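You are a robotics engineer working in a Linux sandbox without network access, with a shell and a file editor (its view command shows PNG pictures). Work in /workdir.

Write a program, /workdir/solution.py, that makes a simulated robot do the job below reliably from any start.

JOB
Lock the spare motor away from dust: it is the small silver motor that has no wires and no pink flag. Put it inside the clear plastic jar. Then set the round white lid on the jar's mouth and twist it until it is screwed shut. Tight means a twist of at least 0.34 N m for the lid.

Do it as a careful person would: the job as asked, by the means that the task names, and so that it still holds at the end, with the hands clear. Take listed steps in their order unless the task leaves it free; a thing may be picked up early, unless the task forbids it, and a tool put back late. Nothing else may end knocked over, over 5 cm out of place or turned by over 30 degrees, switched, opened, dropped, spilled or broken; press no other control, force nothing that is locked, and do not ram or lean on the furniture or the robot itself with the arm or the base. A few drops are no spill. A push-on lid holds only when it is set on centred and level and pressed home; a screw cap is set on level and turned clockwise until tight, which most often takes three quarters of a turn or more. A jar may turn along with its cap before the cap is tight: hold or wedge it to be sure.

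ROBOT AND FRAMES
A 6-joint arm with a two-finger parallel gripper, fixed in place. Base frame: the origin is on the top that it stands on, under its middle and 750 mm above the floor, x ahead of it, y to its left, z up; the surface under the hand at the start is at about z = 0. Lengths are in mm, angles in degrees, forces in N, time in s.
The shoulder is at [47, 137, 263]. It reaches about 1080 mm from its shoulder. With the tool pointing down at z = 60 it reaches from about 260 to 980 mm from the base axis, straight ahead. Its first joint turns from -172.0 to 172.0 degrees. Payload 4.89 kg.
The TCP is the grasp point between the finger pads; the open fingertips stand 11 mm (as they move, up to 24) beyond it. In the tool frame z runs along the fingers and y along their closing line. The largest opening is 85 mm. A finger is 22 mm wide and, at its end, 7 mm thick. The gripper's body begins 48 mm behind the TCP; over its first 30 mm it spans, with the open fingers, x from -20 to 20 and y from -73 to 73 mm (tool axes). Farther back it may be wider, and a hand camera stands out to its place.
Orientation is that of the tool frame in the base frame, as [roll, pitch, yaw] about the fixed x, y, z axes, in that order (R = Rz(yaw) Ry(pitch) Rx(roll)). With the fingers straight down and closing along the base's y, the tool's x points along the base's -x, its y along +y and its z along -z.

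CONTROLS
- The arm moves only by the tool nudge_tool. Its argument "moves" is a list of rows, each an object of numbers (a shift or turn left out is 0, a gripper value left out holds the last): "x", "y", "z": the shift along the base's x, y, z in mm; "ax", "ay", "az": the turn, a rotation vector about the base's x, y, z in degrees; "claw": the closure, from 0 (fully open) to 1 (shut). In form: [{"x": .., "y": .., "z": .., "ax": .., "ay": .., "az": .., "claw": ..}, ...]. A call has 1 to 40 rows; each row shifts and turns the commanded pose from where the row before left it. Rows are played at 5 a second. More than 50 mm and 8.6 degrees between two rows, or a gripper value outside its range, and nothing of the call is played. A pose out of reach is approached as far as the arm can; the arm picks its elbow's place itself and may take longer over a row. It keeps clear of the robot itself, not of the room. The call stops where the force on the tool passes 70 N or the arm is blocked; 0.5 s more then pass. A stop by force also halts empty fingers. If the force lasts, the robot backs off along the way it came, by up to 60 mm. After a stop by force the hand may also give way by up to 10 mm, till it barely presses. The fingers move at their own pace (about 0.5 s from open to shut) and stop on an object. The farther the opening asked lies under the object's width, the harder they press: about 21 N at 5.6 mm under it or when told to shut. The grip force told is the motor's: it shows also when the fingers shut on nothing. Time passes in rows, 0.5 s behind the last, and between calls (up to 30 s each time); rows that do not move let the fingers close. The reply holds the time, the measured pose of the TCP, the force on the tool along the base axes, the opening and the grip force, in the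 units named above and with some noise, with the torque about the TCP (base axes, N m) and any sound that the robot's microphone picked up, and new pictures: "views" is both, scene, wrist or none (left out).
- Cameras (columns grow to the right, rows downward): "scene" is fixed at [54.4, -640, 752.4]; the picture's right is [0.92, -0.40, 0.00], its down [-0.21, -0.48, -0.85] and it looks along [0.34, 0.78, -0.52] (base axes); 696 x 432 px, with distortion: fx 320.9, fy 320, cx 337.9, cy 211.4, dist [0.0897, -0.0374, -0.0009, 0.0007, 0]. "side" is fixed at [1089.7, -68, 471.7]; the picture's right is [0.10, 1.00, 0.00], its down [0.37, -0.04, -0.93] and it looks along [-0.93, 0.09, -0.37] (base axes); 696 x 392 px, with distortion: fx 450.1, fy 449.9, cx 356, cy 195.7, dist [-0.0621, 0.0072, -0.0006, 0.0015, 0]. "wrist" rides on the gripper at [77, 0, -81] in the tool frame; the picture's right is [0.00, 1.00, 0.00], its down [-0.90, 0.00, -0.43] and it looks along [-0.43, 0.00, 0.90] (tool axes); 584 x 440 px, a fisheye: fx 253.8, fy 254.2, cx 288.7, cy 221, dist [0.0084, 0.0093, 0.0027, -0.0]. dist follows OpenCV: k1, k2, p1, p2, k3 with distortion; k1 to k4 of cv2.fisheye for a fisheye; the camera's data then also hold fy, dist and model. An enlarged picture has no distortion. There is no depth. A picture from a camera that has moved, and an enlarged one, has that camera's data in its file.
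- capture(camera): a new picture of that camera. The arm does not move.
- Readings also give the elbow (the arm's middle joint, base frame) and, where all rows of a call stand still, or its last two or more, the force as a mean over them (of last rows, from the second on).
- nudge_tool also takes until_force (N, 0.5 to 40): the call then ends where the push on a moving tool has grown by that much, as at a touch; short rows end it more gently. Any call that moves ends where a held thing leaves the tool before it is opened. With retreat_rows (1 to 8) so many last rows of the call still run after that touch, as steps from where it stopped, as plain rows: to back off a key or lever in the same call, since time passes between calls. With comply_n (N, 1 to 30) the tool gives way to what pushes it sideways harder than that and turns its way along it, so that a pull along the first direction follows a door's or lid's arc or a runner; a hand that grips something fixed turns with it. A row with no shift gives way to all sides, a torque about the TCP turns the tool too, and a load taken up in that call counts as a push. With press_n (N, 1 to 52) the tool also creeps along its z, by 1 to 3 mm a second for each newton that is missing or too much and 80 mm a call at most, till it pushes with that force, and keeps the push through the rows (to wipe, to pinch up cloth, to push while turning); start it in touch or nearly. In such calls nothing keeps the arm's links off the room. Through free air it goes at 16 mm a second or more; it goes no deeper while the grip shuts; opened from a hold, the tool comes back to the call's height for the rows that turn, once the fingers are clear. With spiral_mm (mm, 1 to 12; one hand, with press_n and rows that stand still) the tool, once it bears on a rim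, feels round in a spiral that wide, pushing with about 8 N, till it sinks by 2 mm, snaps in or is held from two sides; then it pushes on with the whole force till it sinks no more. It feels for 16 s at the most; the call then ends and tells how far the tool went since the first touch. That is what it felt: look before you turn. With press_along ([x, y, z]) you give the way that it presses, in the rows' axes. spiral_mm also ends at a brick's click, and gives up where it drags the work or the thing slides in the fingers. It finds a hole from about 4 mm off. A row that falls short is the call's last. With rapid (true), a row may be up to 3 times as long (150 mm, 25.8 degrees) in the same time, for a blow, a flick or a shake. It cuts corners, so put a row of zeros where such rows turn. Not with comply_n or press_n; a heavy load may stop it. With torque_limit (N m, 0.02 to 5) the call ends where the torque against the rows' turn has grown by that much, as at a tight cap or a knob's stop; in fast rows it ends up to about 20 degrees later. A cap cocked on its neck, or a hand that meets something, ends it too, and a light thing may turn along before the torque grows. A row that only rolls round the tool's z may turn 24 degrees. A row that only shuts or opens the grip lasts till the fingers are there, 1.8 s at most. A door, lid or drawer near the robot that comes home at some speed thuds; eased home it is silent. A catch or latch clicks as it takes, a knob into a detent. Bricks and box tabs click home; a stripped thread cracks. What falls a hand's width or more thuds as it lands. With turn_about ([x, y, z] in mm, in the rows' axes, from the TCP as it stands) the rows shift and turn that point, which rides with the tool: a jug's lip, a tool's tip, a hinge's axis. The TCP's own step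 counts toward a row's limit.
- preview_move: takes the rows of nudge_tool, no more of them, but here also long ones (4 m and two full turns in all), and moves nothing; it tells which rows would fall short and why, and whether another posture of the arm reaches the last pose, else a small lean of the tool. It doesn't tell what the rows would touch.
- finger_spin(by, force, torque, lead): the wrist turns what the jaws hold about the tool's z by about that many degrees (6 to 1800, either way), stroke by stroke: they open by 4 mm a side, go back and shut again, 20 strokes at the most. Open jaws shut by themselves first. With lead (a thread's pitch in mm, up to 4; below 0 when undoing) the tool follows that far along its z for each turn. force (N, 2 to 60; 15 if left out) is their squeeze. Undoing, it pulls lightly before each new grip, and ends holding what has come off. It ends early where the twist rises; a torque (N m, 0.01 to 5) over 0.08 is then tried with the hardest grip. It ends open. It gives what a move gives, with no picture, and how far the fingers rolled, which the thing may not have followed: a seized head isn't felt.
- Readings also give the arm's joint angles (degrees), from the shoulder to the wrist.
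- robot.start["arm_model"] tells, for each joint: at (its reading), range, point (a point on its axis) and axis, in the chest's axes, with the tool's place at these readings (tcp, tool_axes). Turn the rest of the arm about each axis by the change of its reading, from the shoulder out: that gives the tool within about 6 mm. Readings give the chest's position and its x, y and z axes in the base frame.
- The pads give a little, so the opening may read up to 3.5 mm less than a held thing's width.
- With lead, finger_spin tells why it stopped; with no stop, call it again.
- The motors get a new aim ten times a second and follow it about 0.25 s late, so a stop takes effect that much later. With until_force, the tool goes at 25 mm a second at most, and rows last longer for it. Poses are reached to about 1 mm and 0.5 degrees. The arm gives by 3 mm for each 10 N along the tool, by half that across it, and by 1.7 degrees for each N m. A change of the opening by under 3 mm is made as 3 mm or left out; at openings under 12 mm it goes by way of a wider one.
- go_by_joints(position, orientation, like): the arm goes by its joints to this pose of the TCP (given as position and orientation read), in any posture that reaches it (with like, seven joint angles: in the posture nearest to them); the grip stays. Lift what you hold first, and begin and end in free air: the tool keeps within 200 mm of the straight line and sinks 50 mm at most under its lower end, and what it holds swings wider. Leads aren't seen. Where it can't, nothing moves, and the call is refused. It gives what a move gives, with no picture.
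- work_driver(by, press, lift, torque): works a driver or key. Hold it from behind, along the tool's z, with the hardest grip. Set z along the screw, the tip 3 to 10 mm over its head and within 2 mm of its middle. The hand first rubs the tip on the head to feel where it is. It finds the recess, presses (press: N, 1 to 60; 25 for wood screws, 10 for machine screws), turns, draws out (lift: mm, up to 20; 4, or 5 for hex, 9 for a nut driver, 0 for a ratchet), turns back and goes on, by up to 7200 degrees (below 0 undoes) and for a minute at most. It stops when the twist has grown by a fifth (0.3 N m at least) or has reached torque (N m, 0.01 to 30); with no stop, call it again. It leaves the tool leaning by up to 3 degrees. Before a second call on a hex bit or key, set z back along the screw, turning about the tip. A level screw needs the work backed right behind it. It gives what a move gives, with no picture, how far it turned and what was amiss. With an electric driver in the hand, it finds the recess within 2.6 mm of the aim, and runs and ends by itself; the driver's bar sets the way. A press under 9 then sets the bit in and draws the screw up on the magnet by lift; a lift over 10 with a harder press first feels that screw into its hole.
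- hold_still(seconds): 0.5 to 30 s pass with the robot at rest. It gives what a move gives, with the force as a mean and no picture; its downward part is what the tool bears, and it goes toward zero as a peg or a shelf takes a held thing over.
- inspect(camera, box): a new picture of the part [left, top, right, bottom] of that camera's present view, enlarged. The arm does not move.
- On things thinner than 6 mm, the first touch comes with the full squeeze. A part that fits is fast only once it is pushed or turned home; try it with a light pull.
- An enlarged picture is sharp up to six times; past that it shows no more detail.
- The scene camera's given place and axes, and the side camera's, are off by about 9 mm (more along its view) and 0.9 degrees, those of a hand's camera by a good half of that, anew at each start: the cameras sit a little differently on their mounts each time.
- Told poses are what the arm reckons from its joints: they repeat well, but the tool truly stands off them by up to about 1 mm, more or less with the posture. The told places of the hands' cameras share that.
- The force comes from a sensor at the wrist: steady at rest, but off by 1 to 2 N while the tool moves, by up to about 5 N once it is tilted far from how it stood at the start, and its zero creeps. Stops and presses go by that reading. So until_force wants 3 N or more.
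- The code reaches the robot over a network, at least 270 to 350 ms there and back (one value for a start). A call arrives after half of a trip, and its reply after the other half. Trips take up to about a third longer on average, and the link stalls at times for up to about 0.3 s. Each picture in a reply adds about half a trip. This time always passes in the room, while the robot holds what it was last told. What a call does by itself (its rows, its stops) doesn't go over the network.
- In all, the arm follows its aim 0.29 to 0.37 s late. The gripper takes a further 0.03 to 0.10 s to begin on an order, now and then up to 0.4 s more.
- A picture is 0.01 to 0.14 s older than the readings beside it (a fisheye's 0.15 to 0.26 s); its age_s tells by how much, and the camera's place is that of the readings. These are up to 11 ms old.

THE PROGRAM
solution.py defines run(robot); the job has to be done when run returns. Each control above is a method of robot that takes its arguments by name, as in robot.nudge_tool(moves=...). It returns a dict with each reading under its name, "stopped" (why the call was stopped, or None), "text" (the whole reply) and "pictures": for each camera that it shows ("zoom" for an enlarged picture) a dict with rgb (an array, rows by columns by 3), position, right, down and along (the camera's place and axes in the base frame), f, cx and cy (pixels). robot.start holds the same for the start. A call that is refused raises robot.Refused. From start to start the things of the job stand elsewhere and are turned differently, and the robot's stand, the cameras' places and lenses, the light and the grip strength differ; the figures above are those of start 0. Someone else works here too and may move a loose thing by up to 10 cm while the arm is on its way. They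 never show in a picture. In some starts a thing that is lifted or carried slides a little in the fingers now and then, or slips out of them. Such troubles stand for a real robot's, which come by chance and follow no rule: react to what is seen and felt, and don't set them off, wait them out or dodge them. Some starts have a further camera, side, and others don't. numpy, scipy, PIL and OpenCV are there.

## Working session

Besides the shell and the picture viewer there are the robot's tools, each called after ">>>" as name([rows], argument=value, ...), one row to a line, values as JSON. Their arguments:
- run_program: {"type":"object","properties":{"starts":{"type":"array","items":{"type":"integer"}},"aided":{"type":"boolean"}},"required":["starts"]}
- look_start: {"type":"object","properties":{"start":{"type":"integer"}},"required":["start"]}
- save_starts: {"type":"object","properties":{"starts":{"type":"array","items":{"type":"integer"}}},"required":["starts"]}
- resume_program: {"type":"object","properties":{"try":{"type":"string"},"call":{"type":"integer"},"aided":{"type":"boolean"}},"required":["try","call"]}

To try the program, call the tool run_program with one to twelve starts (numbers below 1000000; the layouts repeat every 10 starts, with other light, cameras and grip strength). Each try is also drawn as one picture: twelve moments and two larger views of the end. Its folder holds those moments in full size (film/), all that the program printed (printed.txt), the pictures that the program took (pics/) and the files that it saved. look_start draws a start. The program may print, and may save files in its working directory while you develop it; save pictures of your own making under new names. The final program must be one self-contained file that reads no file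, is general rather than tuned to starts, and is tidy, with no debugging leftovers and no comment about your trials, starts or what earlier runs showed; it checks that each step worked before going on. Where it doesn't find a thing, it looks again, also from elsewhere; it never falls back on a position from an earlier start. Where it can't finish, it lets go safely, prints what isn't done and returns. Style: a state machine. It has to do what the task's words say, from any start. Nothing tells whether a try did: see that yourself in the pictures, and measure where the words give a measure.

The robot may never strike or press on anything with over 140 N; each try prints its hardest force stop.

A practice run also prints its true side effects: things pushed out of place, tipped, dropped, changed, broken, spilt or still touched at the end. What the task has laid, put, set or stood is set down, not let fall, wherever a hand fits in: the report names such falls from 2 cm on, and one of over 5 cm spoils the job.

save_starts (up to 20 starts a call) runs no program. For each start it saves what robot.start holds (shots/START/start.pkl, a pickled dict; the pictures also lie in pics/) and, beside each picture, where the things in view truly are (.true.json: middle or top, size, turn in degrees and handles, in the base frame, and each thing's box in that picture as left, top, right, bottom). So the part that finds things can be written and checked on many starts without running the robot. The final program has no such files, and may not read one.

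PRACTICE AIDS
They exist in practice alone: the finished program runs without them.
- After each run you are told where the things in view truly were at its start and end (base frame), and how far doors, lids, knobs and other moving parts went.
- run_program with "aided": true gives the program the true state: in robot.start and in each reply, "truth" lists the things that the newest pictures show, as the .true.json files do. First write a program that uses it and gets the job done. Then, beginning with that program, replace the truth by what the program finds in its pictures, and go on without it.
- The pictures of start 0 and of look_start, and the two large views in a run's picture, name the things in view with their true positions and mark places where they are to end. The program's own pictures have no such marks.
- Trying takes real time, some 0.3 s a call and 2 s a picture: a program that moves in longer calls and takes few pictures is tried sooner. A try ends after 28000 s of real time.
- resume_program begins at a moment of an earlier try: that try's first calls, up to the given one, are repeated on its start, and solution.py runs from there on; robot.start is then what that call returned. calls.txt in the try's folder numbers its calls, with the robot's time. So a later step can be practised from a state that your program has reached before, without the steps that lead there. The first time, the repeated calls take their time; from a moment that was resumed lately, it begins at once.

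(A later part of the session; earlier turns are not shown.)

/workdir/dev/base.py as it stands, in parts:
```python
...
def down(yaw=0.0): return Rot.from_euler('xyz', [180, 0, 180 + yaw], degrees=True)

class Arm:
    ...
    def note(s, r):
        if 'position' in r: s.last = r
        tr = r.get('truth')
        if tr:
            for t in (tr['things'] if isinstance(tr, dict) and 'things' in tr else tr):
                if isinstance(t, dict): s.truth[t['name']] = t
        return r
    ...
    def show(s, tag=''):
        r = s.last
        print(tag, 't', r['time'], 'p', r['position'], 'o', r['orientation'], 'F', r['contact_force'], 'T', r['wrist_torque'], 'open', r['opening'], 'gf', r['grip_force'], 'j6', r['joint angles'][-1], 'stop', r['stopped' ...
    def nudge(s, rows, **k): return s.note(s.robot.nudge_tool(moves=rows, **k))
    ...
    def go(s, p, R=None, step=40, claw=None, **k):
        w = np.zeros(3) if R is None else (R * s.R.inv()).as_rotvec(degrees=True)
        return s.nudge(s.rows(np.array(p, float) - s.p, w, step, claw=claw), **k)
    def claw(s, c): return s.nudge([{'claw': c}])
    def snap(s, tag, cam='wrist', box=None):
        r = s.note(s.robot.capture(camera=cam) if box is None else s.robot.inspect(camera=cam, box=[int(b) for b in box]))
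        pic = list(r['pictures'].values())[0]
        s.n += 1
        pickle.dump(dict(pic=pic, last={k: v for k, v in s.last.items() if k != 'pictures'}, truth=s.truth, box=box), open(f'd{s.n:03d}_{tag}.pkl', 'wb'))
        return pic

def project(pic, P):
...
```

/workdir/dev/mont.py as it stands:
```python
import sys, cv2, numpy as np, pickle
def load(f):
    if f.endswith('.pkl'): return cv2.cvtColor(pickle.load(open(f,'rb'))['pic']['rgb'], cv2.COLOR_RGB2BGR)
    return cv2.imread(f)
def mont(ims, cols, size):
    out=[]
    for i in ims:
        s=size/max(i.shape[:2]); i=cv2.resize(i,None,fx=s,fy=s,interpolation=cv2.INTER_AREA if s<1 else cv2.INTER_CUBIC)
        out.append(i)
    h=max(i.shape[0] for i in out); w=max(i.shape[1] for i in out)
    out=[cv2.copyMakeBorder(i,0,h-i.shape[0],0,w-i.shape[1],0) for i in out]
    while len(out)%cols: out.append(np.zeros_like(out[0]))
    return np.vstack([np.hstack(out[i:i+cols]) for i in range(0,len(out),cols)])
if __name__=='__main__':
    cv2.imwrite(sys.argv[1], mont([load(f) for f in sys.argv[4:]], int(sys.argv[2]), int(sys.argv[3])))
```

View /workdir/v/a.png

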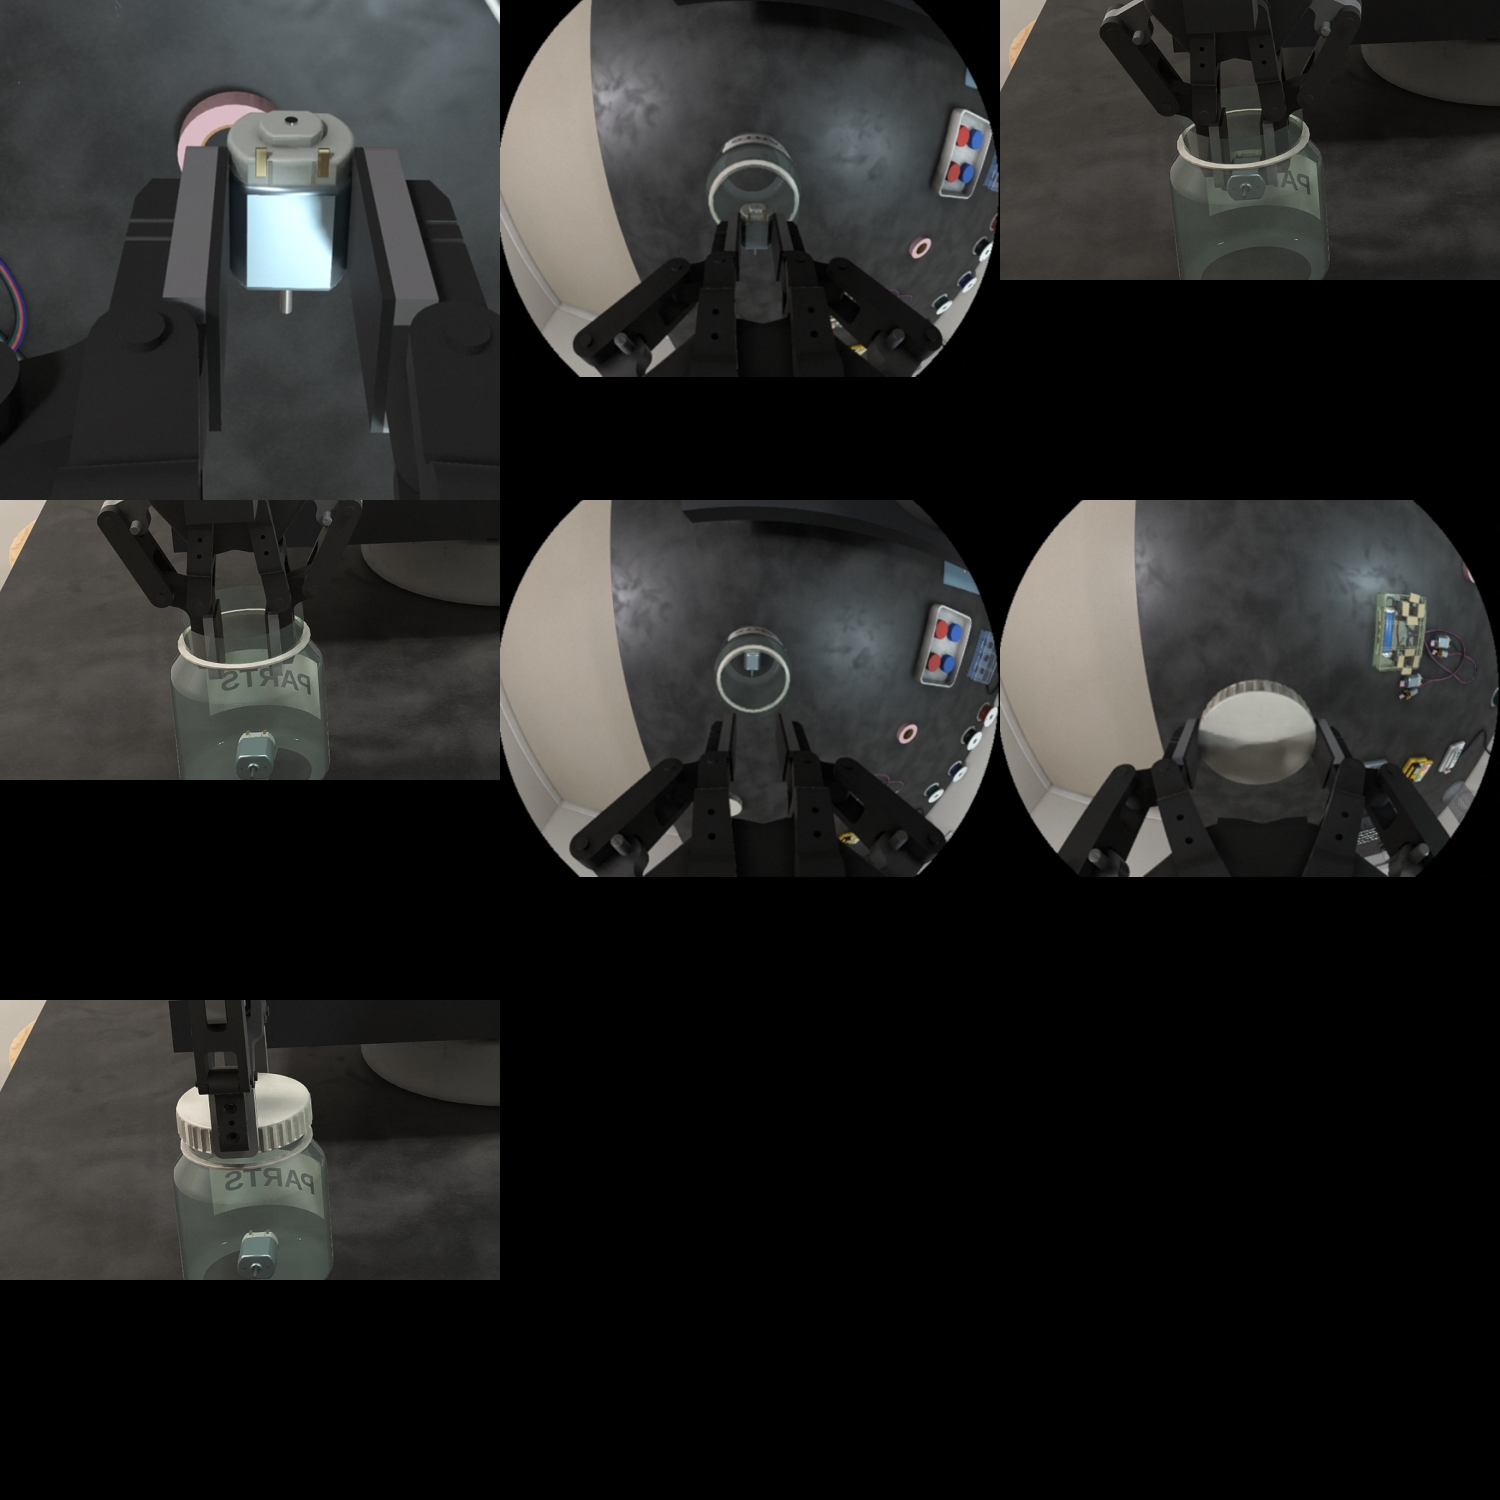

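```bash
cd /workdir; cat dev/base.py > solution.py; cat >> solution.py <<'EOF'

def cl(w): return float(np.clip(1 - w / 85., 0, 1))
def tr(a):
    a.note(a.robot.capture(camera='side'))
    print('     ', [(n, a.truth[n]['centre'], a.truth[n]['yaw'], a.truth[n]['tilt']) for n in ('parts jar', 'lid') if n in a.truth])
def run(robot):
    a = Arm(robot)
    a.show('start'); tr(a)
    for k in range(10):
        a.nudge([{'az': -10}] * 3, press_n=12, torque_limit=0.5); a.show(f'turn {k}'); tr(a)
        if a.last['stopped']: print(a.last['text']); break
EOF
```

```text
(no output)
```

>>> resume_program(try="003_start0", call=26, aided=true)

```text
start 0: the program ran to its end; ended at 61 s after 21 calls; force stops 0; side effects: scrap jar/cap is still touched; picture: runs/004_start0/film.png
truly, at the start (base frame, mm): spare motor middle [369.0, 73.0, 8.0], turned -39.0 degrees; parts jar middle [299.0, -161.0, 49.0], turned -100.0 degrees; green and black wire middle [587.0, 130.0, 3.0]; blue and red wire middle [588.0, 129.0, 3.0]; blue and red wire middle [574.0, 96.0, 3.0]; green and black wire middle [573.0, 94.0, 4.0]; far gear motor middle [572.0, 86.0, 5.0], turned 176.0 degrees; far small motor middle [554.0, 75.0, 8.0], turned -176.0 degrees; right pad forward key middle [583.0, 6.0, 25.0], slid to -0.0 (shut 0.0, open 2.0); near small motor middle [617.0, 31.0, 8.0], turned -172.0 degrees; near small motor flag middle [617.0, 26.0, 8.0], turned to -0.0 degrees (shut 0.0, open 360.0); right pad outer key middle [597.0, -7.0, 25.0], slid to -0.0 (shut 0.0, open 2.0); wire spool middle [650.0, 350.0, 14.0], turned 120.0 degrees; near gear motor middle [636.0, 37.0, 5.0], turned -154.0 degrees; right pad inner key middle [572.0, -9.0, 25.0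], slid to -0.0 (shut 0.0, open 2.0); left pad forward key middle [517.0, -2.0, 25.0], slid to -0.0 (shut 0.0, open 2.0)
truly, at the end (base frame, mm): spare motor middle [298.0, -160.0, 12.0], turned -145.0 degrees; parts jar middle [298.0, -161.0, 49.0], turned -155.0 degrees; lid middle [298.0, -161.0, 94.0], turned 150.0 degrees; left pad outer key middle [504.0, -16.0, 25.0], slid to -0.0 (shut 0.0, open 2.0); left pad reverse key middle [519.0, -29.0, 25.0], slid to -0.0 (shut 0.0, open 2.0); left pad forward key middle [517.0, -2.0, 25.0], slid to -0.0 (shut 0.0, open 2.0); left pad inner key middle [532.0, -15.0, 25.0], slid to -0.0 (shut 0.0, open 2.0); lithium cell middle [553.0, -40.0, 9.0], turned 6.0 degrees; remote control lid middle [550.0, -20.0, 20.0], turned to -0.0 degrees (shut 0.0, open 125.0); remote control middle [551.0, -18.0, 10.0], turned 6.0 degrees; bottle cap middle [291.0, 130.0, 10.0], turned 30.0 degrees; bottle cap middle [237.0, 130.0, 10.0], turned 0.0 degrees; right pad inner key middle [572.0, -9.0, 25.0], slid to -0.0 (shut 0.0, open 2.0); right pad reverse key middle [585.0, -22.0, 25.0], slid to -0.0 (shut 0.0, open 2.0); parts tray middle [265.0, 150.0, 11.0], turned -4.0 degrees; tape roll middle [430.0, 130.0, 5.0], turned 0.0 degrees
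truly, parts that move: right pad forward key slides from 0 (shut) to 2 (open) mm: -0 at the start, -0 to -0 on the way, -0 at the end; near small motor flag turns from 0 (shut) to 360 (open) degrees: -0 at the start, -0 to -0 on the way, -0 at the end; right pad outer key slides from 0 (shut) to 2 (open) mm: -0 at the start, -0 to -0 on the way, -0 at the end; right pad inner key slides from 0 (shut) to 2 (open) mm: -0 at the start, -0 to -0 on the way, -0 at the end; left pad forward key slides from 0 (shut) to 2 (open) mm: -0 at the start, -0 to -0 on the way, -0 at the end; left pad outer key slides from 0 (shut) to 2 (open) mm: -0 at the start, -0 to -0 on the way, -0 at the end; left pad reverse key slides from 0 (shut) to 2 (open) mm: -0 at the start, -0 to -0 on the way, -0 at the end; left pad inner key slides from 0 (shut) to 2 (open) mm: -0 at the start, -0 to -0 on the way, -0 at the end
s far along as the tool got
      [('parts jar', [299.0, -159.0, 49.0], -101.0, 0), ('lid', [299.0, -159.0, 97.0], 90.0, 0)]
turn 0 t 42.2 p [299.1, -161.8, 109.1] o [-179.8, -0.2, -119.7] F [-0.4, -0.3, 11.9] T [-0.1, 0.13, 0.06] open 67.2 gf 20.8 j6 -122.0 stop None
      [('parts jar', [299.0, -160.0, 49.0], -106.0, 0), ('lid', [299.0, -160.0, 97.0], 60.0, 0)]
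turn 1 t 44.2 p [299.2, -161.4, 108.8] o [-179.9, -0.2, -149.8] F [-2.5, 0.7, 11.9] T [0.03, 0.07, 0.07] open 67.2 gf 20.8 j6 -91.7 stop None
      [('parts jar', [300.0, -160.0, 49.0], -106.0, 0), ('lid', [300.0, -160.0, 96.0], 30.0, 0)]
turn 2 t 46.3 p [299.4, -162.1, 108.5] o [-179.9, -0.1, -179.7] F [-0.7, 1.1, 9.0] T [0.03, 0.08, 0.07] open 67.2 gf 21.2 j6 -62.0 stop None
      [('parts jar', [300.0, -161.0, 49.0], -109.0, 0), ('lid', [300.0, -161.0, 96.0], 0.0, 0)]
turn 3 t 48.3 p [299.3, -161.8, 108.2] o [179.9, 0.1, 150.2] F [1.0, 0.9, 9.8] T [-0.06, 0.03, 0.04] open 67.2 gf 20.8 j6 -32.1 stop None
      [('parts jar', [300.0, -162.0, 49.0], -110.0, 0), ('lid', [300.0, -162.0, 96.0], -30.0, 0)]
turn 4 t 50.4 p [299.7, -161.7, 108.0] o [179.9, 0.0, 120.2] F [1.5, 0.9, 8.4] T [0.02, -0.06, 0.08] open 67.2 gf 21.0 j6 -2.0 stop None
      [('parts jar', [300.0, -162.0, 49.0], -111.0, 0), ('lid', [300.0, -162.0, 95.0], -60.0, 0)]
turn 5 t 52.5 p [300.0, -161.8, 107.7] o [179.8, 0.1, 90.2] F [1.3, 1.8, 12.2] T [-0.01, 0.0, 0.06] open 67.2 gf 20.7 j6 28.0 stop None
      [('parts jar', [300.0, -162.0, 49.0], -111.0, 0), ('lid', [300.0, -162.0, 95.0], -90.0, 0)]
turn 6 t 54.6 p [299.7, -162.0, 107.3] o [179.8, 0.1, 60.3] F [2.5, -0.2, 8.2] T [-0.14, -0.2, 0.04] open 67.2 gf 21.3 j6 58.1 stop None
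      [('parts jar', [299.0, -162.0, 49.0], -113.0, 0), ('lid', [299.0, -162.0, 95.0], -120.0, 0)]
turn 7 t 56.6 p [299.8, -162.3, 106.9] o [179.7, -0.1, 30.3] F [-0.6, -1.1, 12.9] T [-0.17, -0.02, 0.06] open 67.2 gf 20.9 j6 87.9 stop None
      [('parts jar', [299.0, -162.0, 49.0], -113.0, 0), ('lid', [298.0, -162.0, 94.0], -150.0, 0)]
turn 8 t 58.6 p [299.7, -162.0, 106.6] o [179.7, -0.1, 0.4] F [-0.9, -0.8, 12.8] T [0.0, 0.07, 0.13] open 67.2 gf 20.6 j6 118.0 stop None
      [('parts jar', [298.0, -161.0, 49.0], -125.0, 0), ('lid', [298.0, -161.0, 94.0], -180.0, 0)]
turn 9 t 60.6 p [299.3, -161.8, 106.6] o [179.8, -0.2, -29.7] F [-0.2, 0.4, 12.8] T [-0.03, -0.02, 0.13] open 67.2 gf 20.7 j6 148.0 stop None
      [('parts jar', [298.0, -161.0, 49.0], -155.0, 0), ('lid', [298.0, -161.0, 94.0], 150.0, 0)]
```

```bash
cd /workdir; cat runs/004_start0/calls.txt | tail -12; cat dev/base.py > solution.py; cat >> solution.py <<'EOF'

def cl(w): return float(np.clip(1 - w / 85., 0, 1))
def tr(a):
    a.note(a.robot.capture(camera='side'))
    print('     ', [(n, a.truth[n]['centre'], a.truth[n]['yaw'], a.truth[n]['tilt']) for n in ('parts jar', 'lid') if n in a.truth])
def run(robot):
    a = Arm(robot)
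    a.show('start'); tr(a)
    a.nudge([{'az': -10}] * 22, press_n=20, torque_limit=0.5); a.show(f'turn'); tr(a)
    for f in (25, 30, 35, 40, 45, 50):
        a.nudge([{'az': -4}] * 3, press_n=f, torque_limit=0.5); a.show(f'turn {f}'); tr(a)
        if a.last['stopped']: print(a.last['text']); break
EOF
```

```text
36 50.4 s nudge_tool
37 50.8 s capture
38 52.5 s nudge_tool
39 52.8 s capture
40 54.6 s nudge_tool
41 54.9 s capture
42 56.6 s nudge_tool
43 56.9 s capture
44 58.6 s nudge_tool
45 58.9 s capture
46 60.6 s nudge_tool
47 60.9 s capture
```

>>> resume_program(try="003_start0", call=26, aided=true)

```text
start 0: the program ran to its end; ended at 60 s after 15 calls; force stops 0; side effects: scrap jar is still touched; picture: runs/005_start0/film.png
truly, at the start (base frame, mm): spare motor middle [369.0, 73.0, 8.0], turned -39.0 degrees; parts jar middle [299.0, -161.0, 49.0], turned -100.0 degrees; green and black wire middle [587.0, 130.0, 3.0]; blue and red wire middle [588.0, 129.0, 3.0]; blue and red wire middle [574.0, 96.0, 3.0]; green and black wire middle [573.0, 94.0, 4.0]; far gear motor middle [572.0, 86.0, 5.0], turned 176.0 degrees; far small motor middle [554.0, 75.0, 8.0], turned -176.0 degrees; right pad forward key middle [583.0, 6.0, 25.0], slid to -0.0 (shut 0.0, open 2.0); near small motor middle [617.0, 31.0, 8.0], turned -172.0 degrees; near small motor flag middle [617.0, 26.0, 8.0], turned to -0.0 degrees (shut 0.0, open 360.0); right pad outer key middle [597.0, -7.0, 25.0], slid to -0.0 (shut 0.0, open 2.0); wire spool middle [650.0, 350.0, 14.0], turned 120.0 degrees; near gear motor middle [636.0, 37.0, 5.0], turned -154.0 degrees; right pad inner key middle [572.0, -9.0, 25.0], slid to -0.0 (shut 0.0, open 2.0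); left pad forward key middle [517.0, -2.0, 25.0], slid to -0.0 (shut 0.0, open 2.0)
truly, at the end (base frame, mm): spare motor middle [299.0, -164.0, 11.0], turned -119.0 degrees; parts jar middle [299.0, -162.0, 49.0], turned -129.0 degrees; lid middle [299.0, -162.0, 94.0], turned 173.0 degrees; left pad outer key middle [504.0, -16.0, 25.0], slid to -0.0 (shut 0.0, open 2.0); left pad reverse key middle [519.0, -29.0, 25.0], slid to -0.0 (shut 0.0, open 2.0); left pad reverse switch plunger middle [519.0, -29.0, 14.0], slid to -0.0 (shut 0.0, open 1.0); left pad forward key middle [517.0, -2.0, 25.0], slid to -0.0 (shut 0.0, open 2.0); left pad inner key middle [532.0, -15.0, 25.0], slid to -0.0 (shut 0.0, open 2.0); lithium cell middle [553.0, -40.0, 9.0], turned 6.0 degrees; remote control lid middle [550.0, -20.0, 20.0], turned to -0.0 degrees (shut 0.0, open 125.0); remote control middle [551.0, -18.0, 10.0], turned 6.0 degrees; bottle cap middle [291.0, 130.0, 10.0], turned 30.0 degrees; bottle cap middle [237.0, 130.0, 10.0], turned 0.0 degrees; right pad inner key middle [572.0, -9.0, 25.0], slid to -0.0 (shut 0.0, open 2.0); parts tray middle [265.0, 150.0, 11.0], turned -4.0 degrees; right pad reverse key middle [585.0, -22.0, 25.0], slid to -0.0 (shut 0.0, open 2.0)
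truly, parts that move: right pad forward key slides from 0 (shut) to 2 (open) mm: -0 at the start, -0 to -0 on the way, -0 at the end; near small motor flag turns from 0 (shut) to 360 (open) degrees: -0 at the start, -0 to -0 on the way, -0 at the end; right pad outer key slides from 0 (shut) to 2 (open) mm: -0 at the start, -0 to -0 on the way, -0 at the end; right pad inner key slides from 0 (shut) to 2 (open) mm: -0 at the start, -0 to -0 on the way, -0 at the end; left pad forward key slides from 0 (shut) to 2 (open) mm: -0 at the start, -0 to -0 on the way, -0 at the end; left pad outer key slides from 0 (shut) to 2 (open) mm: -0 at the start, -0 to -0 on the way, -0 at the end; left pad reverse key slides from 0 (shut) to 2 (open) mm: -0 at the start, -0 to -0 on the way, -0 at the end; left pad inner key slides from 0 (shut) to 2 (open) mm: -0 at the start, -0 to -0 on the way, -0 at the end
start t 40.1 p [299.4, -161.2, 109.7] o [180.0, -0.2, -89.9] F [-0.5, 0.3, 3.6] T [-0.08, -0.01, -0.01] open 67.2 gf 20.9 j6 -151.7 stop stopped in row 1: the force on the tool changed by as much as was asked; the commanded pose now lies on the row's line, as far along as the tool got
      [('parts jar', [299.0, -159.0, 49.0], -101.0, 0), ('lid', [299.0, -159.0, 97.0], 90.0, 0)]
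turn t 46.0 p [300.8, -162.6, 106.9] o [179.8, -0.1, 50.3] F [3.2, 2.1, 19.1] T [-0.14, -0.09, 0.04] open 67.2 gf 20.8 j6 68.1 stop None
      [('parts jar', [300.0, -163.0, 49.0], -109.0, 0), ('lid', [300.0, -163.0, 95.0], -130.0, 0)]
turn 25 t 47.9 p [300.8, -162.7, 106.4] o [179.8, 0.1, 38.5] F [1.1, 0.7, 24.3] T [-0.01, -0.05, 0.06] open 67.2 gf 20.1 j6 80.1 stop None
      [('parts jar', [300.0, -163.0, 49.0], -109.0, 0), ('lid', [300.0, -163.0, 94.0], -142.0, 0)]
turn 30 t 50.0 p [300.8, -163.1, 103.3] o [179.6, -0.4, 26.2] F [1.4, 0.6, 24.7] T [-0.09, 0.0, 0.06] open 67.2 gf 20.2 j6 91.9 stop None
      [('parts jar', [300.0, -163.0, 49.0], -110.0, 0), ('lid', [300.0, -163.0, 94.0], -154.0, 0)]
turn 35 t 52.0 p [300.5, -162.9, 98.8] o [179.5, -0.3, 14.5] F [1.5, -0.1, 24.4] T [-0.04, 0.0, 0.14] open 67.2 gf 21.0 j6 103.7 stop None
      [('parts jar', [299.0, -163.0, 49.0], -110.0, 0), ('lid', [299.0, -163.0, 94.0], -165.0, 0)]
turn 40 t 54.0 p [300.3, -162.9, 93.1] o [179.4, 0.1, 2.7] F [0.1, -0.2, 31.1] T [-0.13, 0.06, 0.24] open 68.0 gf 21.5 j6 115.9 stop None
      [('parts jar', [299.0, -163.0, 49.0], -116.0, 0), ('lid', [299.0, -162.0, 94.0], -174.0, 0)]
turn 45 t 56.6 p [300.3, -163.1, 81.0] o [179.8, -0.2, -9.9] F [0.9, 1.3, 27.9] T [-0.01, -0.03, -0.1] open 75.9 gf 20.8 j6 128.3 stop None
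      [('parts jar', [299.0, -162.0, 49.0], -119.0, 0), ('lid', [299.0, -162.0, 94.0], -176.0, 0)]
turn 50 t 59.3 p [300.2, -163.5, 72.9] o [179.8, -0.4, -21.7] F [1.9, -1.9, 23.2] T [-0.04, -0.04, 0.1] open 88.3 gf 16.9 j6 139.9 stop None
      [('parts jar', [299.0, -162.0, 49.0], -129.0, 0), ('lid', [299.0, -162.0, 94.0], 174.0, 0)]
```

```bash
cd /workdir; cat dev/base.py > solution.py; cat >> solution.py <<'EOF'

def cl(w): return float(np.clip(1 - w / 85., 0, 1))
def tr(a):
    a.note(a.robot.capture(camera='side'))
    print('     ', [(n, a.truth[n]['centre'], a.truth[n]['yaw'], a.truth[n]['tilt']) for n in ('parts jar', 'lid') if n in a.truth])
def zoom(a, tag, P, half, cam='wrist'):
    pic = a.robot.start['pictures'][cam] if cam in a.robot.start['pictures'] else a.snap(tag + '_full', cam)
    u, v = project(pic, P)[0]
    return a.snap(tag + '_zoom', cam, [u - half, v - half * .75, u + half, v + half * .75])
def run(robot):
    a = Arm(robot)
    a.nudge([{'az': -10}] * 22, press_n=15, torque_limit=0.5); a.show(f'turn'); tr(a)
    a.claw(0); a.show('open')
    j = np.array([300, -162.5, 0])
    a.go(j + [0, 0, 140]); a.show('up')
    a.go(j + [0, 0, 140], down(0), claw=cl(46)); a.show('back')
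    a.go(j + [0, 0, 110], down(0), until_force=5); a.show('touch')
    a.nudge([{}] * 6, press_n=48); a.show('press'); tr(a); print(a.last['text'])
    zoom(a, 'press', j + [0, 0, 100], 60, 'side')
    for k in range(14):
        a.nudge([{'az': -3}] * 3 + [{}] * 2, press_n=48, torque_limit=0.7); a.show(f'turn {k}'); tr(a)
        if a.last['stopped']: print(a.last['text']); break
    print(a.last['text'])
    a.go(a.p + [0, 0, 60]); a.show('up'); tr(a)
EOF
```

```text
(no output)
```

>>> resume_program(try="003_start0", call=26, aided=true)

```text
start 0: the program ran to its end; ended at 89 s after 32 calls; force stops 1, the hardest at 70 N; side effects: none; picture: runs/006_start0/film.png
truly, at the start (base frame, mm): spare motor middle [369.0, 73.0, 8.0], turned -39.0 degrees; parts jar middle [299.0, -161.0, 49.0], turned -100.0 degrees; green and black wire middle [587.0, 130.0, 3.0]; blue and red wire middle [588.0, 129.0, 3.0]; blue and red wire middle [574.0, 96.0, 3.0]; green and black wire middle [573.0, 94.0, 4.0]; far gear motor middle [572.0, 86.0, 5.0], turned 176.0 degrees; far small motor middle [554.0, 75.0, 8.0], turned -176.0 degrees; right pad forward key middle [583.0, 6.0, 25.0], slid to -0.0 (shut 0.0, open 2.0); near small motor middle [617.0, 31.0, 8.0], turned -172.0 degrees; near small motor flag middle [617.0, 26.0, 8.0], turned to -0.0 degrees (shut 0.0, open 360.0); right pad outer key middle [597.0, -7.0, 25.0], slid to -0.0 (shut 0.0, open 2.0); wire spool middle [650.0, 350.0, 14.0], turned 120.0 degrees; near gear motor middle [636.0, 37.0, 5.0], turned -154.0 degrees; right pad inner key middle [572.0, -9.0, 25.0], slid to -0.0 (shut 0.0, open 2.0); left pad forward key middle [517.0, -2.0, 25.0], slid to -0.0 (shut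 0.0, open 2.0)
truly, at the end (base frame, mm): spare motor middle [300.0, -164.0, 12.0], turned -120.0 degrees; parts jar middle [301.0, -164.0, 49.0], turned -130.0 degrees; lid middle [301.0, -164.0, 94.0], turned 159.0 degrees; left pad outer key middle [504.0, -16.0, 25.0], slid to -0.0 (shut 0.0, open 2.0); left pad reverse key middle [519.0, -29.0, 25.0], slid to -0.0 (shut 0.0, open 2.0); left pad forward key middle [517.0, -2.0, 25.0], slid to -0.0 (shut 0.0, open 2.0); left pad inner key middle [532.0, -15.0, 25.0], slid to -0.0 (shut 0.0, open 2.0); lithium cell middle [553.0, -40.0, 9.0], turned 6.0 degrees; remote control lid middle [550.0, -20.0, 20.0], turned to -0.0 degrees (shut 0.0, open 125.0); remote control middle [551.0, -18.0, 10.0], turned 6.0 degrees; bottle cap middle [291.0, 130.0, 10.0], turned 30.0 degrees; bottle cap middle [237.0, 130.0, 10.0], turned 0.0 degrees; right pad inner key middle [572.0, -9.0, 25.0], slid to -0.0 (shut 0.0, open 2.0); right pad reverse key middle [585.0, -22.0, 25.0], slid to -0.0 (shut 0.0, open 2.0); parts tray middle [265.0, 150.0, 11.0], turned -4.0 degrees; tape roll middle [430.0, 130.0, 5.0], turned 0.0 degrees
truly, parts that move: right pad forward key slides from 0 (shut) to 2 (open) mm: -0 at the start, -0 to -0 on the way, -0 at the end; near small motor flag turns from 0 (shut) to 360 (open) degrees: -0 at the start, -0 to -0 on the way, -0 at the end; right pad outer key slides from 0 (shut) to 2 (open) mm: -0 at the start, -0 to -0 on the way, -0 at the end; right pad inner key slides from 0 (shut) to 2 (open) mm: -0 at the start, -0 to -0 on the way, -0 at the end; left pad forward key slides from 0 (shut) to 2 (open) mm: -0 at the start, -0 to -0 on the way, -0 at the end; left pad outer key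 slides from 0 (shut) to 2 (open) mm: -0 at the start, -0 to -0 on the way, -0 at the end; left pad reverse key slides from 0 (shut) to 2 (open) mm: -0 at the start, -0 to -0 on the way, -0 at the end; left pad inner key slides from 0 (shut) to 2 (open) mm: -0 at the start, -0 to -0 on the way, -0 at the end
op None
      [('parts jar', [301.0, -164.0, 49.0], -120.0, 0), ('lid', [301.0, -164.0, 94.0], 170.0, 0)]
turn 7 t 80.3 p [302.1, -165.2, 100.4] o [-179.8, 0.8, 108.2] F [0.6, -0.6, 45.9] T [-0.08, 0.02, 0.13] open 88.0 gf 5.3 j6 10.7 stop None
      [('parts jar', [300.0, -164.0, 49.0], -128.0, 0), ('lid', [301.0, -164.0, 94.0], 162.0, 0)]
turn 8 t 83.1 p [301.5, -165.0, 88.3] o [180.0, 0.3, 99.2] F [0.4, -1.5, 30.2] T [-0.18, 0.06, 0.09] open 88.0 gf 0.0 j6 19.2 stop None
      [('parts jar', [301.0, -164.0, 49.0], -129.0, 0), ('lid', [301.0, -164.0, 94.0], 161.0, 0)]
turn 9 t 86.1 p [302.4, -166.0, 80.1] o [179.7, 1.2, 90.2] F [-0.6, 4.9, 17.3] T [-0.06, 0.02, -0.04] open 88.0 gf 0.0 j6 28.5 stop stopped in row 5: the force on the tool passed its limit at 70 N (the readings are from after the stop); the commanded pose is now the measured one
      [('parts jar', [301.0, -164.0, 49.0], -130.0, 0), ('lid', [300.0, -165.0, 94.0], 159.0, 0)]
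time: 86.1
position: [302.4, -166.0, 80.1]
orientation: [179.7, 1.2, 90.2]
contact_force: [-0.6, 4.9, 17.3]
mean force: [-1.78, -1.46, 37.13]
wrist_torque: [-0.06, 0.02, -0.04]
opening: 88.0
grip_force: 0.0
joint angles: [-61.3, 2.8, 0.0, 156.9, 160.9, 90.3, 28.5]
elbow: [76.0, -15.1, 688.1]
joints allow a turn about the tool's z of: [140.0, -200.0]
chest position: [0.1, 0.0, 262.9]
chest axes: [[1.0, -0.0001, 0.0002], [0.0001, 1.0, -0.0001], [-0.0002, 0.0001, 1.0]]
stops so far: 1, the hardest at 70 N
stopped in row 5: the force on the tool passed its limit at 70 N (the readings are from after the stop); the commanded pose is now the measured one
time: 86.1
position: [302.4, -166.0, 80.1]
orientation: [179.7, 1.2, 90.2]
contact_force: [-0.6, 4.9, 17.3]
mean force: [-1.78, -1.46, 37.13]
wrist_torque: [-0.06, 0.02, -0.04]
opening: 88.0
grip_force: 0.0
joint angles: [-61.3, 2.8, 0.0, 156.9, 160.9, 90.3, 28.5]
elbow: [76.0, -15.1, 688.1]
joints allow a turn about the tool's z of: [140.0, -200.0]
chest position: [0.1, 0.0, 262.9]
chest axes: [[1.0, -0.0001, 0.0002], [0.0001, 1.0, -0.0001], [-0.0002, 0.0001, 1.0]]
stops so far: 1, the hardest at 70 N
stopped in row 5: the force on the tool passed its limit at 70 N (the readings are from after the stop); the commanded pose is now the measured one
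up t 88.0 p [301.2, -165.8, 134.5] o [179.7, 1.0, 90.2] F [-0.5, 0.6, -0.4] T [-0.08, -0.08, -0.01] open 53.2 gf 0.8 j6 28.2 stop None
      [('parts jar', [301.0, -164.0, 49.0], -130.0, 0), ('lid', [301.0, -164.0, 94.0], 159.0, 0)]
```

```bash
cd /workdir/runs/006_start0; grep -E "^(turn|open |up|back|touch|press|   )" printed.txt | cut -c1-170 | head -24; cat calls.txt | sed -n 27,40p; python3 ../../dev/mont.py ../../v/a.png 1 700 *press_zoom.pkl
```

```text
turn t 45.5 p [299.9, -162.0, 107.0] o [179.7, 0.1, 50.4] F [-0.1, -1.0, 16.1] T [0.06, 0.04, 0.08] open 67.2 gf 20.8 j6 67.9 stop None
      [('parts jar', [299.0, -162.0, 49.0], -114.0, 0), ('lid', [299.0, -162.0, 95.0], -130.0, 0)]
open t 48.2 p [299.9, -162.0, 107.1] o [179.8, 0.0, 50.3] F [0.4, 0.6, 0.2] T [-0.08, 0.04, 0.02] open 85.3 gf 0.0 j6 68.0 stop None
up t 49.3 p [298.7, -161.7, 135.4] o [179.7, 0.0, 50.3] F [0.0, -0.2, -0.5] T [0.03, 0.01, -0.01] open 85.3 gf 0.2 j6 67.9 stop None
back t 53.7 p [301.1, -162.1, 141.0] o [-179.7, -0.1, 179.7] F [-0.2, 0.1, 0.1] T [-0.02, -0.04, -0.02] open 46.4 gf 0.1 j6 -60.9 stop None
touch t 55.7 p [300.3, -161.8, 124.3] o [-179.7, -0.1, -179.9] F [-0.5, 0.3, 1.7] T [-0.03, -0.09, 0.0] open 46.4 gf 0.0 j6 -61.5 stop stopped in row 1: the force on the 
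press t 57.8 p [301.1, -162.7, 119.6] o [-179.8, 0.0, -179.9] F [-4.4, 5.2, 41.9] T [0.3, 0.08, -0.01] open 59.1 gf 17.0 j6 -61.4 stop None
      [('parts jar', [299.0, -163.0, 49.0], -114.0, 0), ('lid', [300.0, -163.0, 94.0], -130.0, 0)]
turn 0 t 61.2 p [301.3, -163.3, 103.4] o [-179.6, 0.4, 171.2] F [-2.4, 4.8, 46.8] T [0.17, 0.03, 0.02] open 88.0 gf 7.9 j6 -52.7 stop None
      [('parts jar', [300.0, -163.0, 49.0], -114.0, 0), ('lid', [300.0, -163.0, 94.0], -139.0, 0)]
turn 1 t 63.6 p [301.5, -164.0, 103.2] o [-179.7, 0.4, 162.0] F [-2.0, 5.0, 48.2] T [0.24, 0.04, -0.03] open 88.0 gf 8.1 j6 -43.5 stop None
      [('parts jar', [300.0, -164.0, 49.0], -114.0, 0), ('lid', [300.0, -164.0, 94.0], -148.0, 0)]
turn 2 t 66.1 p [301.7, -164.3, 103.0] o [-179.6, 0.3, 153.3] F [-1.3, 2.7, 46.2] T [0.05, -0.05, 0.03] open 88.0 gf 8.3 j6 -34.6 stop None
      [('parts jar', [300.0, -164.0, 49.0], -115.0, 0), ('lid', [300.0, -164.0, 94.0], -157.0, 0)]
turn 3 t 68.6 p [301.9, -164.9, 102.8] o [-179.7, 0.4, 144.1] F [-0.8, 1.6, 46.3] T [0.12, 0.0, 0.05] open 88.0 gf 8.4 j6 -25.5 stop None
      [('parts jar', [300.0, -164.0, 49.0], -115.0, 0), ('lid', [300.0, -164.0, 94.0], -166.0, 0)]
turn 4 t 71.0 p [302.1, -165.3, 102.6] o [-179.7, 0.5, 135.2] F [-1.2, 2.8, 48.6] T [-0.02, 0.04, 0.13] open 88.0 gf 7.3 j6 -16.6 stop None
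      [('parts jar', [300.0, -164.0, 49.0], -116.0, 0), ('lid', [300.0, -164.0, 94.0], -175.0, 0)]
turn 5 t 73.8 p [302.3, -165.4, 102.3] o [-179.8, 0.6, 126.3] F [-2.1, -0.5, 48.5] T [0.06, 0.04, 0.09] open 88.0 gf 7.9 j6 -7.7 stop None
      [('parts jar', [301.0, -164.0, 49.0], -118.0, 0), ('lid', [301.0, -164.0, 94.0], 177.0, 0)]
turn 6 t 77.1 p [302.1, -165.5, 100.7] o [-179.6, 0.7, 117.3] F [-2.0, -0.7, 46.1] T [0.01, 0.04, 0.13] open 88.0 gf 5.2 j6 1.6 stop None
      [('parts jar', [301.0, -164.0, 49.0], -120.0, 0), ('lid', [301.0, -164.0, 94.0], 170.0, 0)]
turn 7 t 80.3 p [302.1, -165.2, 100.4] o [-179.8, 0.8, 108.2] F [0.6, -0.6, 45.9] T [-0.08, 0.02, 0.13] open 88.0 gf 5.3 j6 10.7 stop None
      [('parts jar', [300.0, -164.0, 49.0], -128.0, 0), ('lid', [301.0, -164.0, 94.0], 162.0, 0)]
27 45.5 s nudge_tool
28 45.8 s capture
29 48.2 s nudge_tool
30 49.3 s nudge_tool
31 53.7 s nudge_tool
32 55.7 s nudge_tool
33 57.8 s nudge_tool
34 58.1 s capture
35 58.6 s capture
36 59.1 s inspect
37 61.2 s nudge_tool
38 61.5 s capture
39 63.6 s nudge_tool
40 64.0 s capture
```

View /workdir/v/a.png

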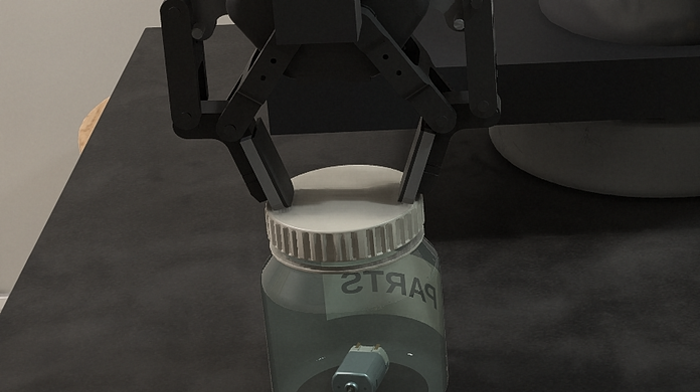

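```bash
cd /workdir; cat >> dev/base.py <<'EOF'

def cl(w): return float(np.clip(1 - w / 85., 0, 1))
def tr(a, cam='side'):
    a.note(a.robot.capture(camera=cam))
    J, L = a.truth['parts jar'], a.truth.get('lid')
    return f"jar {J['centre']} {J['yaw']} {J['tilt']}" + (f" lid {L['centre']} {L['yaw']} rel {(L['yaw'] - J['yaw']) % 360}" if L else '')
def zoom(a, tag, P, half, cam='wrist'):
    pic = a.snap(tag + '_full', cam)
    u, v = project(pic, P)[0]
    return a.snap(tag + '_zoom', cam, [u - half, v - half * .75, u + half, v + half * .75])
def brief(a, tag, extra=''):
    r = a.last
    print(tag, r['position'], r['orientation'], 'F', r['contact_force'], 'Tz', r['wrist_torque'][2], 'w', r['opening'], 'gf', r['grip_force'], (r['stopped'] or '')[:50], extra)
EOF
cat dev/base.py > solution.py; cat >> solution.py <<'EOF'

def run(robot):
    a = Arm(robot)
    j = np.array([299.5, -162., 0])
    for w in (14, 20, 26):
        a.go(j + [0, 0, 140], down(0), claw=cl(w))
        a.go(j + [0, 0, 110], down(0), until_force=5); brief(a, f'w{w} touch')
        a.nudge([{}] * 8, press_n=50); brief(a, 'press', tr(a))
        a.nudge([{'az': -2}] * 35, press_n=50, torque_limit=0.42); brief(a, 'turn', tr(a))
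        if w == 14: print(a.last['text'])
        if abs(a.last['opening'] - w) > 12: break
        a.nudge([{'az': 4}] * 10, press_n=50); brief(a, 'undo', tr(a))
        a.go(a.p + [0, 0, 35])
    a.go(a.p + [0, 0, 35])
EOF
```

```text
(no output)
```

>>> resume_program(try="006_start0", call=30, aided=true)

```text
start 0: the program ran to its end; ended at 70 s after 7 calls; force stops 1, the hardest at 72 N; side effects: scrap jar/cap is still touched; picture: runs/007_start0/film.png
truly, at the start (base frame, mm): spare motor middle [369.0, 73.0, 8.0], turned -39.0 degrees; parts jar middle [299.0, -161.0, 49.0], turned -100.0 degrees; green and black wire middle [587.0, 130.0, 3.0]; blue and red wire middle [588.0, 129.0, 3.0]; blue and red wire middle [574.0, 96.0, 3.0]; green and black wire middle [573.0, 94.0, 4.0]; far gear motor middle [572.0, 86.0, 5.0], turned 176.0 degrees; far small motor middle [554.0, 75.0, 8.0], turned -176.0 degrees; right pad forward key middle [583.0, 6.0, 25.0], slid to -0.0 (shut 0.0, open 2.0); near small motor middle [617.0, 31.0, 8.0], turned -172.0 degrees; near small motor flag middle [617.0, 26.0, 8.0], turned to -0.0 degrees (shut 0.0, open 360.0); right pad outer key middle [597.0, -7.0, 25.0], slid to -0.0 (shut 0.0, open 2.0); wire spool middle [650.0, 350.0, 14.0], turned 120.0 degrees; near gear motor middle [636.0, 37.0, 5.0], turned -154.0 degrees; right pad inner key middle [572.0, -9.0, 25.0], slid to -0.0 (shut 0.0, open 2.0); left pad forward key middle [517.0, -2.0, 25.0], slid to -0.0 (shut 0.0, open 2.0)
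truly, at the end (base frame, mm): spare motor middle [299.0, -165.0, 12.0], turned -109.0 degrees; parts jar middle [300.0, -165.0, 49.0], turned -119.0 degrees; lid middle [300.0, -165.0, 94.0], turned -180.0 degrees; left pad outer key middle [504.0, -16.0, 25.0], slid to -0.0 (shut 0.0, open 2.0); left pad reverse key middle [519.0, -29.0, 25.0], slid to -0.0 (shut 0.0, open 2.0); left pad forward key middle [517.0, -2.0, 25.0], slid to -0.0 (shut 0.0, open 2.0); left pad inner key middle [532.0, -15.0, 25.0], slid to -0.0 (shut 0.0, open 2.0); lithium cell middle [553.0, -40.0, 9.0], turned 6.0 degrees; remote control lid middle [550.0, -20.0, 20.0], turned to -0.0 degrees (shut 0.0, open 125.0); remote control middle [551.0, -18.0, 10.0], turned 6.0 degrees; bottle cap middle [291.0, 130.0, 10.0], turned 30.0 degrees; bottle cap middle [237.0, 130.0, 10.0], turned 0.0 degrees; right pad inner key middle [572.0, -9.0, 25.0], slid to -0.0 (shut 0.0, open 2.0); right pad reverse key middle [585.0, -22.0, 25.0], slid to -0.0 (shut 0.0, open 2.0); parts tray middle [265.0, 150.0, 11.0], turned -4.0 degrees; tape roll middle [430.0, 130.0, 5.0], turned 0.0 degrees
truly, parts that move: right pad forward key slides from 0 (shut) to 2 (open) mm: -0 at the start, -0 to -0 on the way, -0 at the end; near small motor flag turns from 0 (shut) to 360 (open) degrees: -0 at the start, -0 to -0 on the way, -0 at the end; right pad outer key slides from 0 (shut) to 2 (open) mm: -0 at the start, -0 to -0 on the way, -0 at the end; right pad inner key slides from 0 (shut) to 2 (open) mm: -0 at the start, -0 to -0 on the way, -0 at the end; left pad forward key slides from 0 (shut) to 2 (open) mm: -0 at the start, -0 to -0 on the way, -0 at the end; left pad outer key slides from 0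 (shut) to 2 (open) mm: -0 at the start, -0 to -0 on the way, -0 at the end; left pad reverse key slides from 0 (shut) to 2 (open) mm: -0 at the start, -0 to -0 on the way, -0 at the end; left pad inner key slides from 0 (shut) to 2 (open) mm: -0 at the start, -0 to -0 on the way, -0 at the end
w14 touch [299.1, -161.7, 126.9] [-179.9, -0.2, 179.9] F [-0.7, 0.9, 2.9] Tz 0.0 w 14.0 gf 0.0 stopped in row 1: the force on the tool changed by 
press [300.2, -163.5, 125.7] [179.9, -0.1, 179.9] F [-5.6, 5.9, 50.8] Tz -0.01 w 17.3 gf 4.3  jar [300.0, -163.0, 49.0] -114.0 0 lid [300.0, -163.0, 94.0] -130.0 rel 344.0
turn [301.7, -164.9, 79.5] [-180.0, 1.0, 118.4] F [-2.3, 4.7, 17.3] Tz -0.05 w 88.0 gf 0.1 stopped in row 32: the force on the tool passed it jar [300.0, -165.0, 49.0] -119.0 0 lid [300.0, -165.0, 94.0] -180.0 rel 299.0
time: 67.1
position: [301.7, -164.9, 79.5]
orientation: [-180.0, 1.0, 118.4]
contact_force: [-2.3, 4.7, 17.3]
wrist_torque: [-0.12, -0.01, -0.05]
opening: 88.0
grip_force: 0.1
joint angles: [-61.6, 2.7, 0.0, 157.0, 160.7, 90.0, 0.0]
elbow: [76.1, -14.1, 687.9]
joints allow a turn about the tool's z of: [170.0, -170.0]
chest position: [0.1, 0.0, 262.9]
chest axes: [[1.0, -0.0001, 0.0002], [0.0001, 1.0, -0.0001], [-0.0002, 0.0001, 1.0]]
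stops so far: 1, the hardest at 72 N
stopped in row 32: the force on the tool passed its limit at 72 N (the readings are from after the stop); the commanded pose is now the measured one
```

```bash
cd /workdir/runs/007_start0; ls film pics; python3 - <<'EOF'
import cv2,glob,sys
sys.path.insert(0,'../../dev')
from mont import mont
fs=sorted(glob.glob('pics/*side.png'))[-2:]+sorted(glob.glob('../006_start0/pics/*side.png'))[-10::2]
print(fs)
ims=[cv2.imread(f)[150:300,190:350] for f in fs]
cv2.imwrite('../../v/a.png',mont(ims,4,360))
EOF
```

```text
film:
00_38s.png
01_38s.png
02_45s.png
03_45s.png
04_45s.png
05_54s.png
06_54s.png
07_67s.png
08_67s.png
09_67s.png
10_70s.png
11_70s.png

pics:
044_side.json
044_side.png
047_side.json
047_side.png
['pics/044_side.png', 'pics/047_side.png', '../006_start0/pics/051_side.png', '../006_start0/pics/056_side.png', '../006_start0/pics/061_side.png', '../006_start0/pics/066_side.png', '../006_start0/pics/071_side.png']
```

View /workdir/v/a.png

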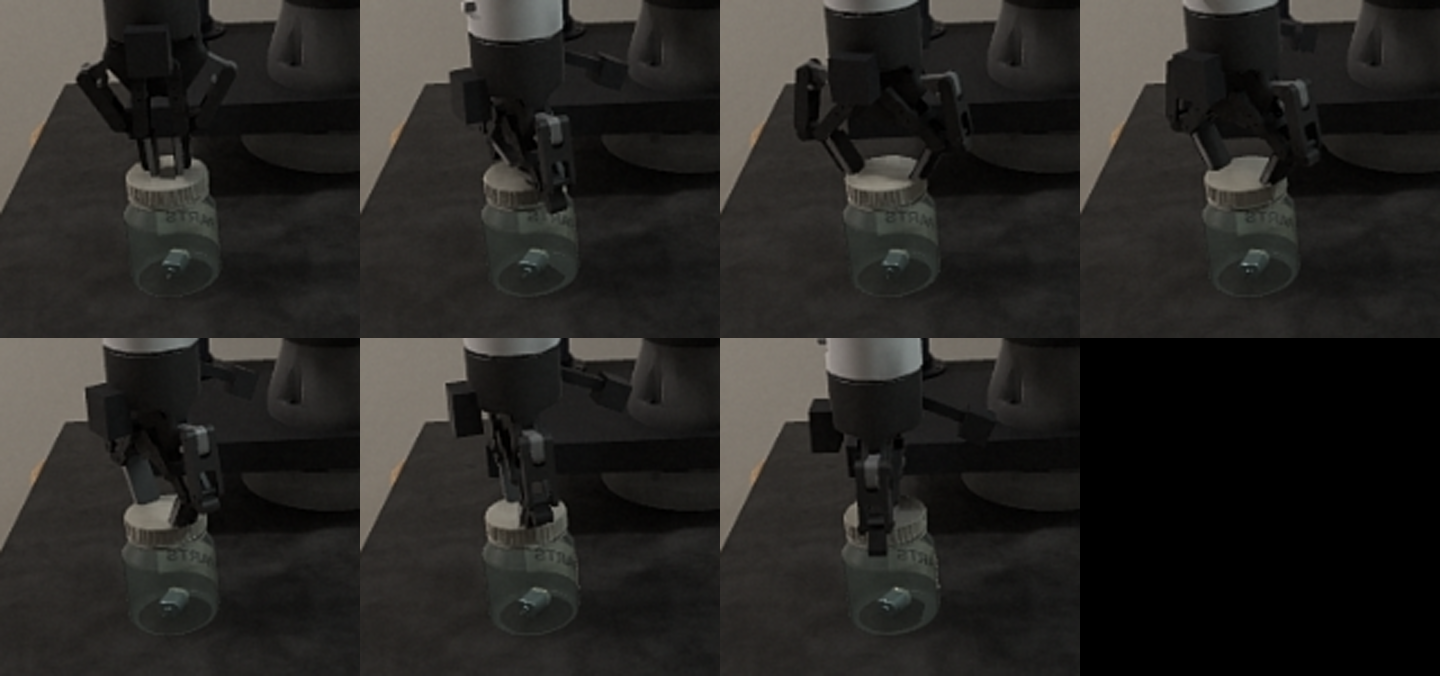

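```bash
cd /workdir; cat dev/base.py > solution.py; cat >> solution.py <<'EOF'

def run(robot):
    a = Arm(robot)
    j = np.array([299.5, -162., 0])
    a.go(j + [0, 0, 140], down(60), claw=1)
    a.go(j + [0, 0, 110], down(60), until_force=5); brief(a, f'touch')
    a.nudge([{}] * 8, press_n=50); brief(a, 'press', tr(a))
    a.nudge([{'az': -2}] * 20, press_n=50, torque_limit=0.42); brief(a, 'turn', tr(a))
    for k in range(8):
        if a.last['opening'] > 12: break
        a.nudge([{'az': -2}] * 4, press_n=50, torque_limit=0.42); brief(a, 'turn', tr(a))
    a.go(a.p + [0, 0, 35])
EOF
```

```text
(no output)
```

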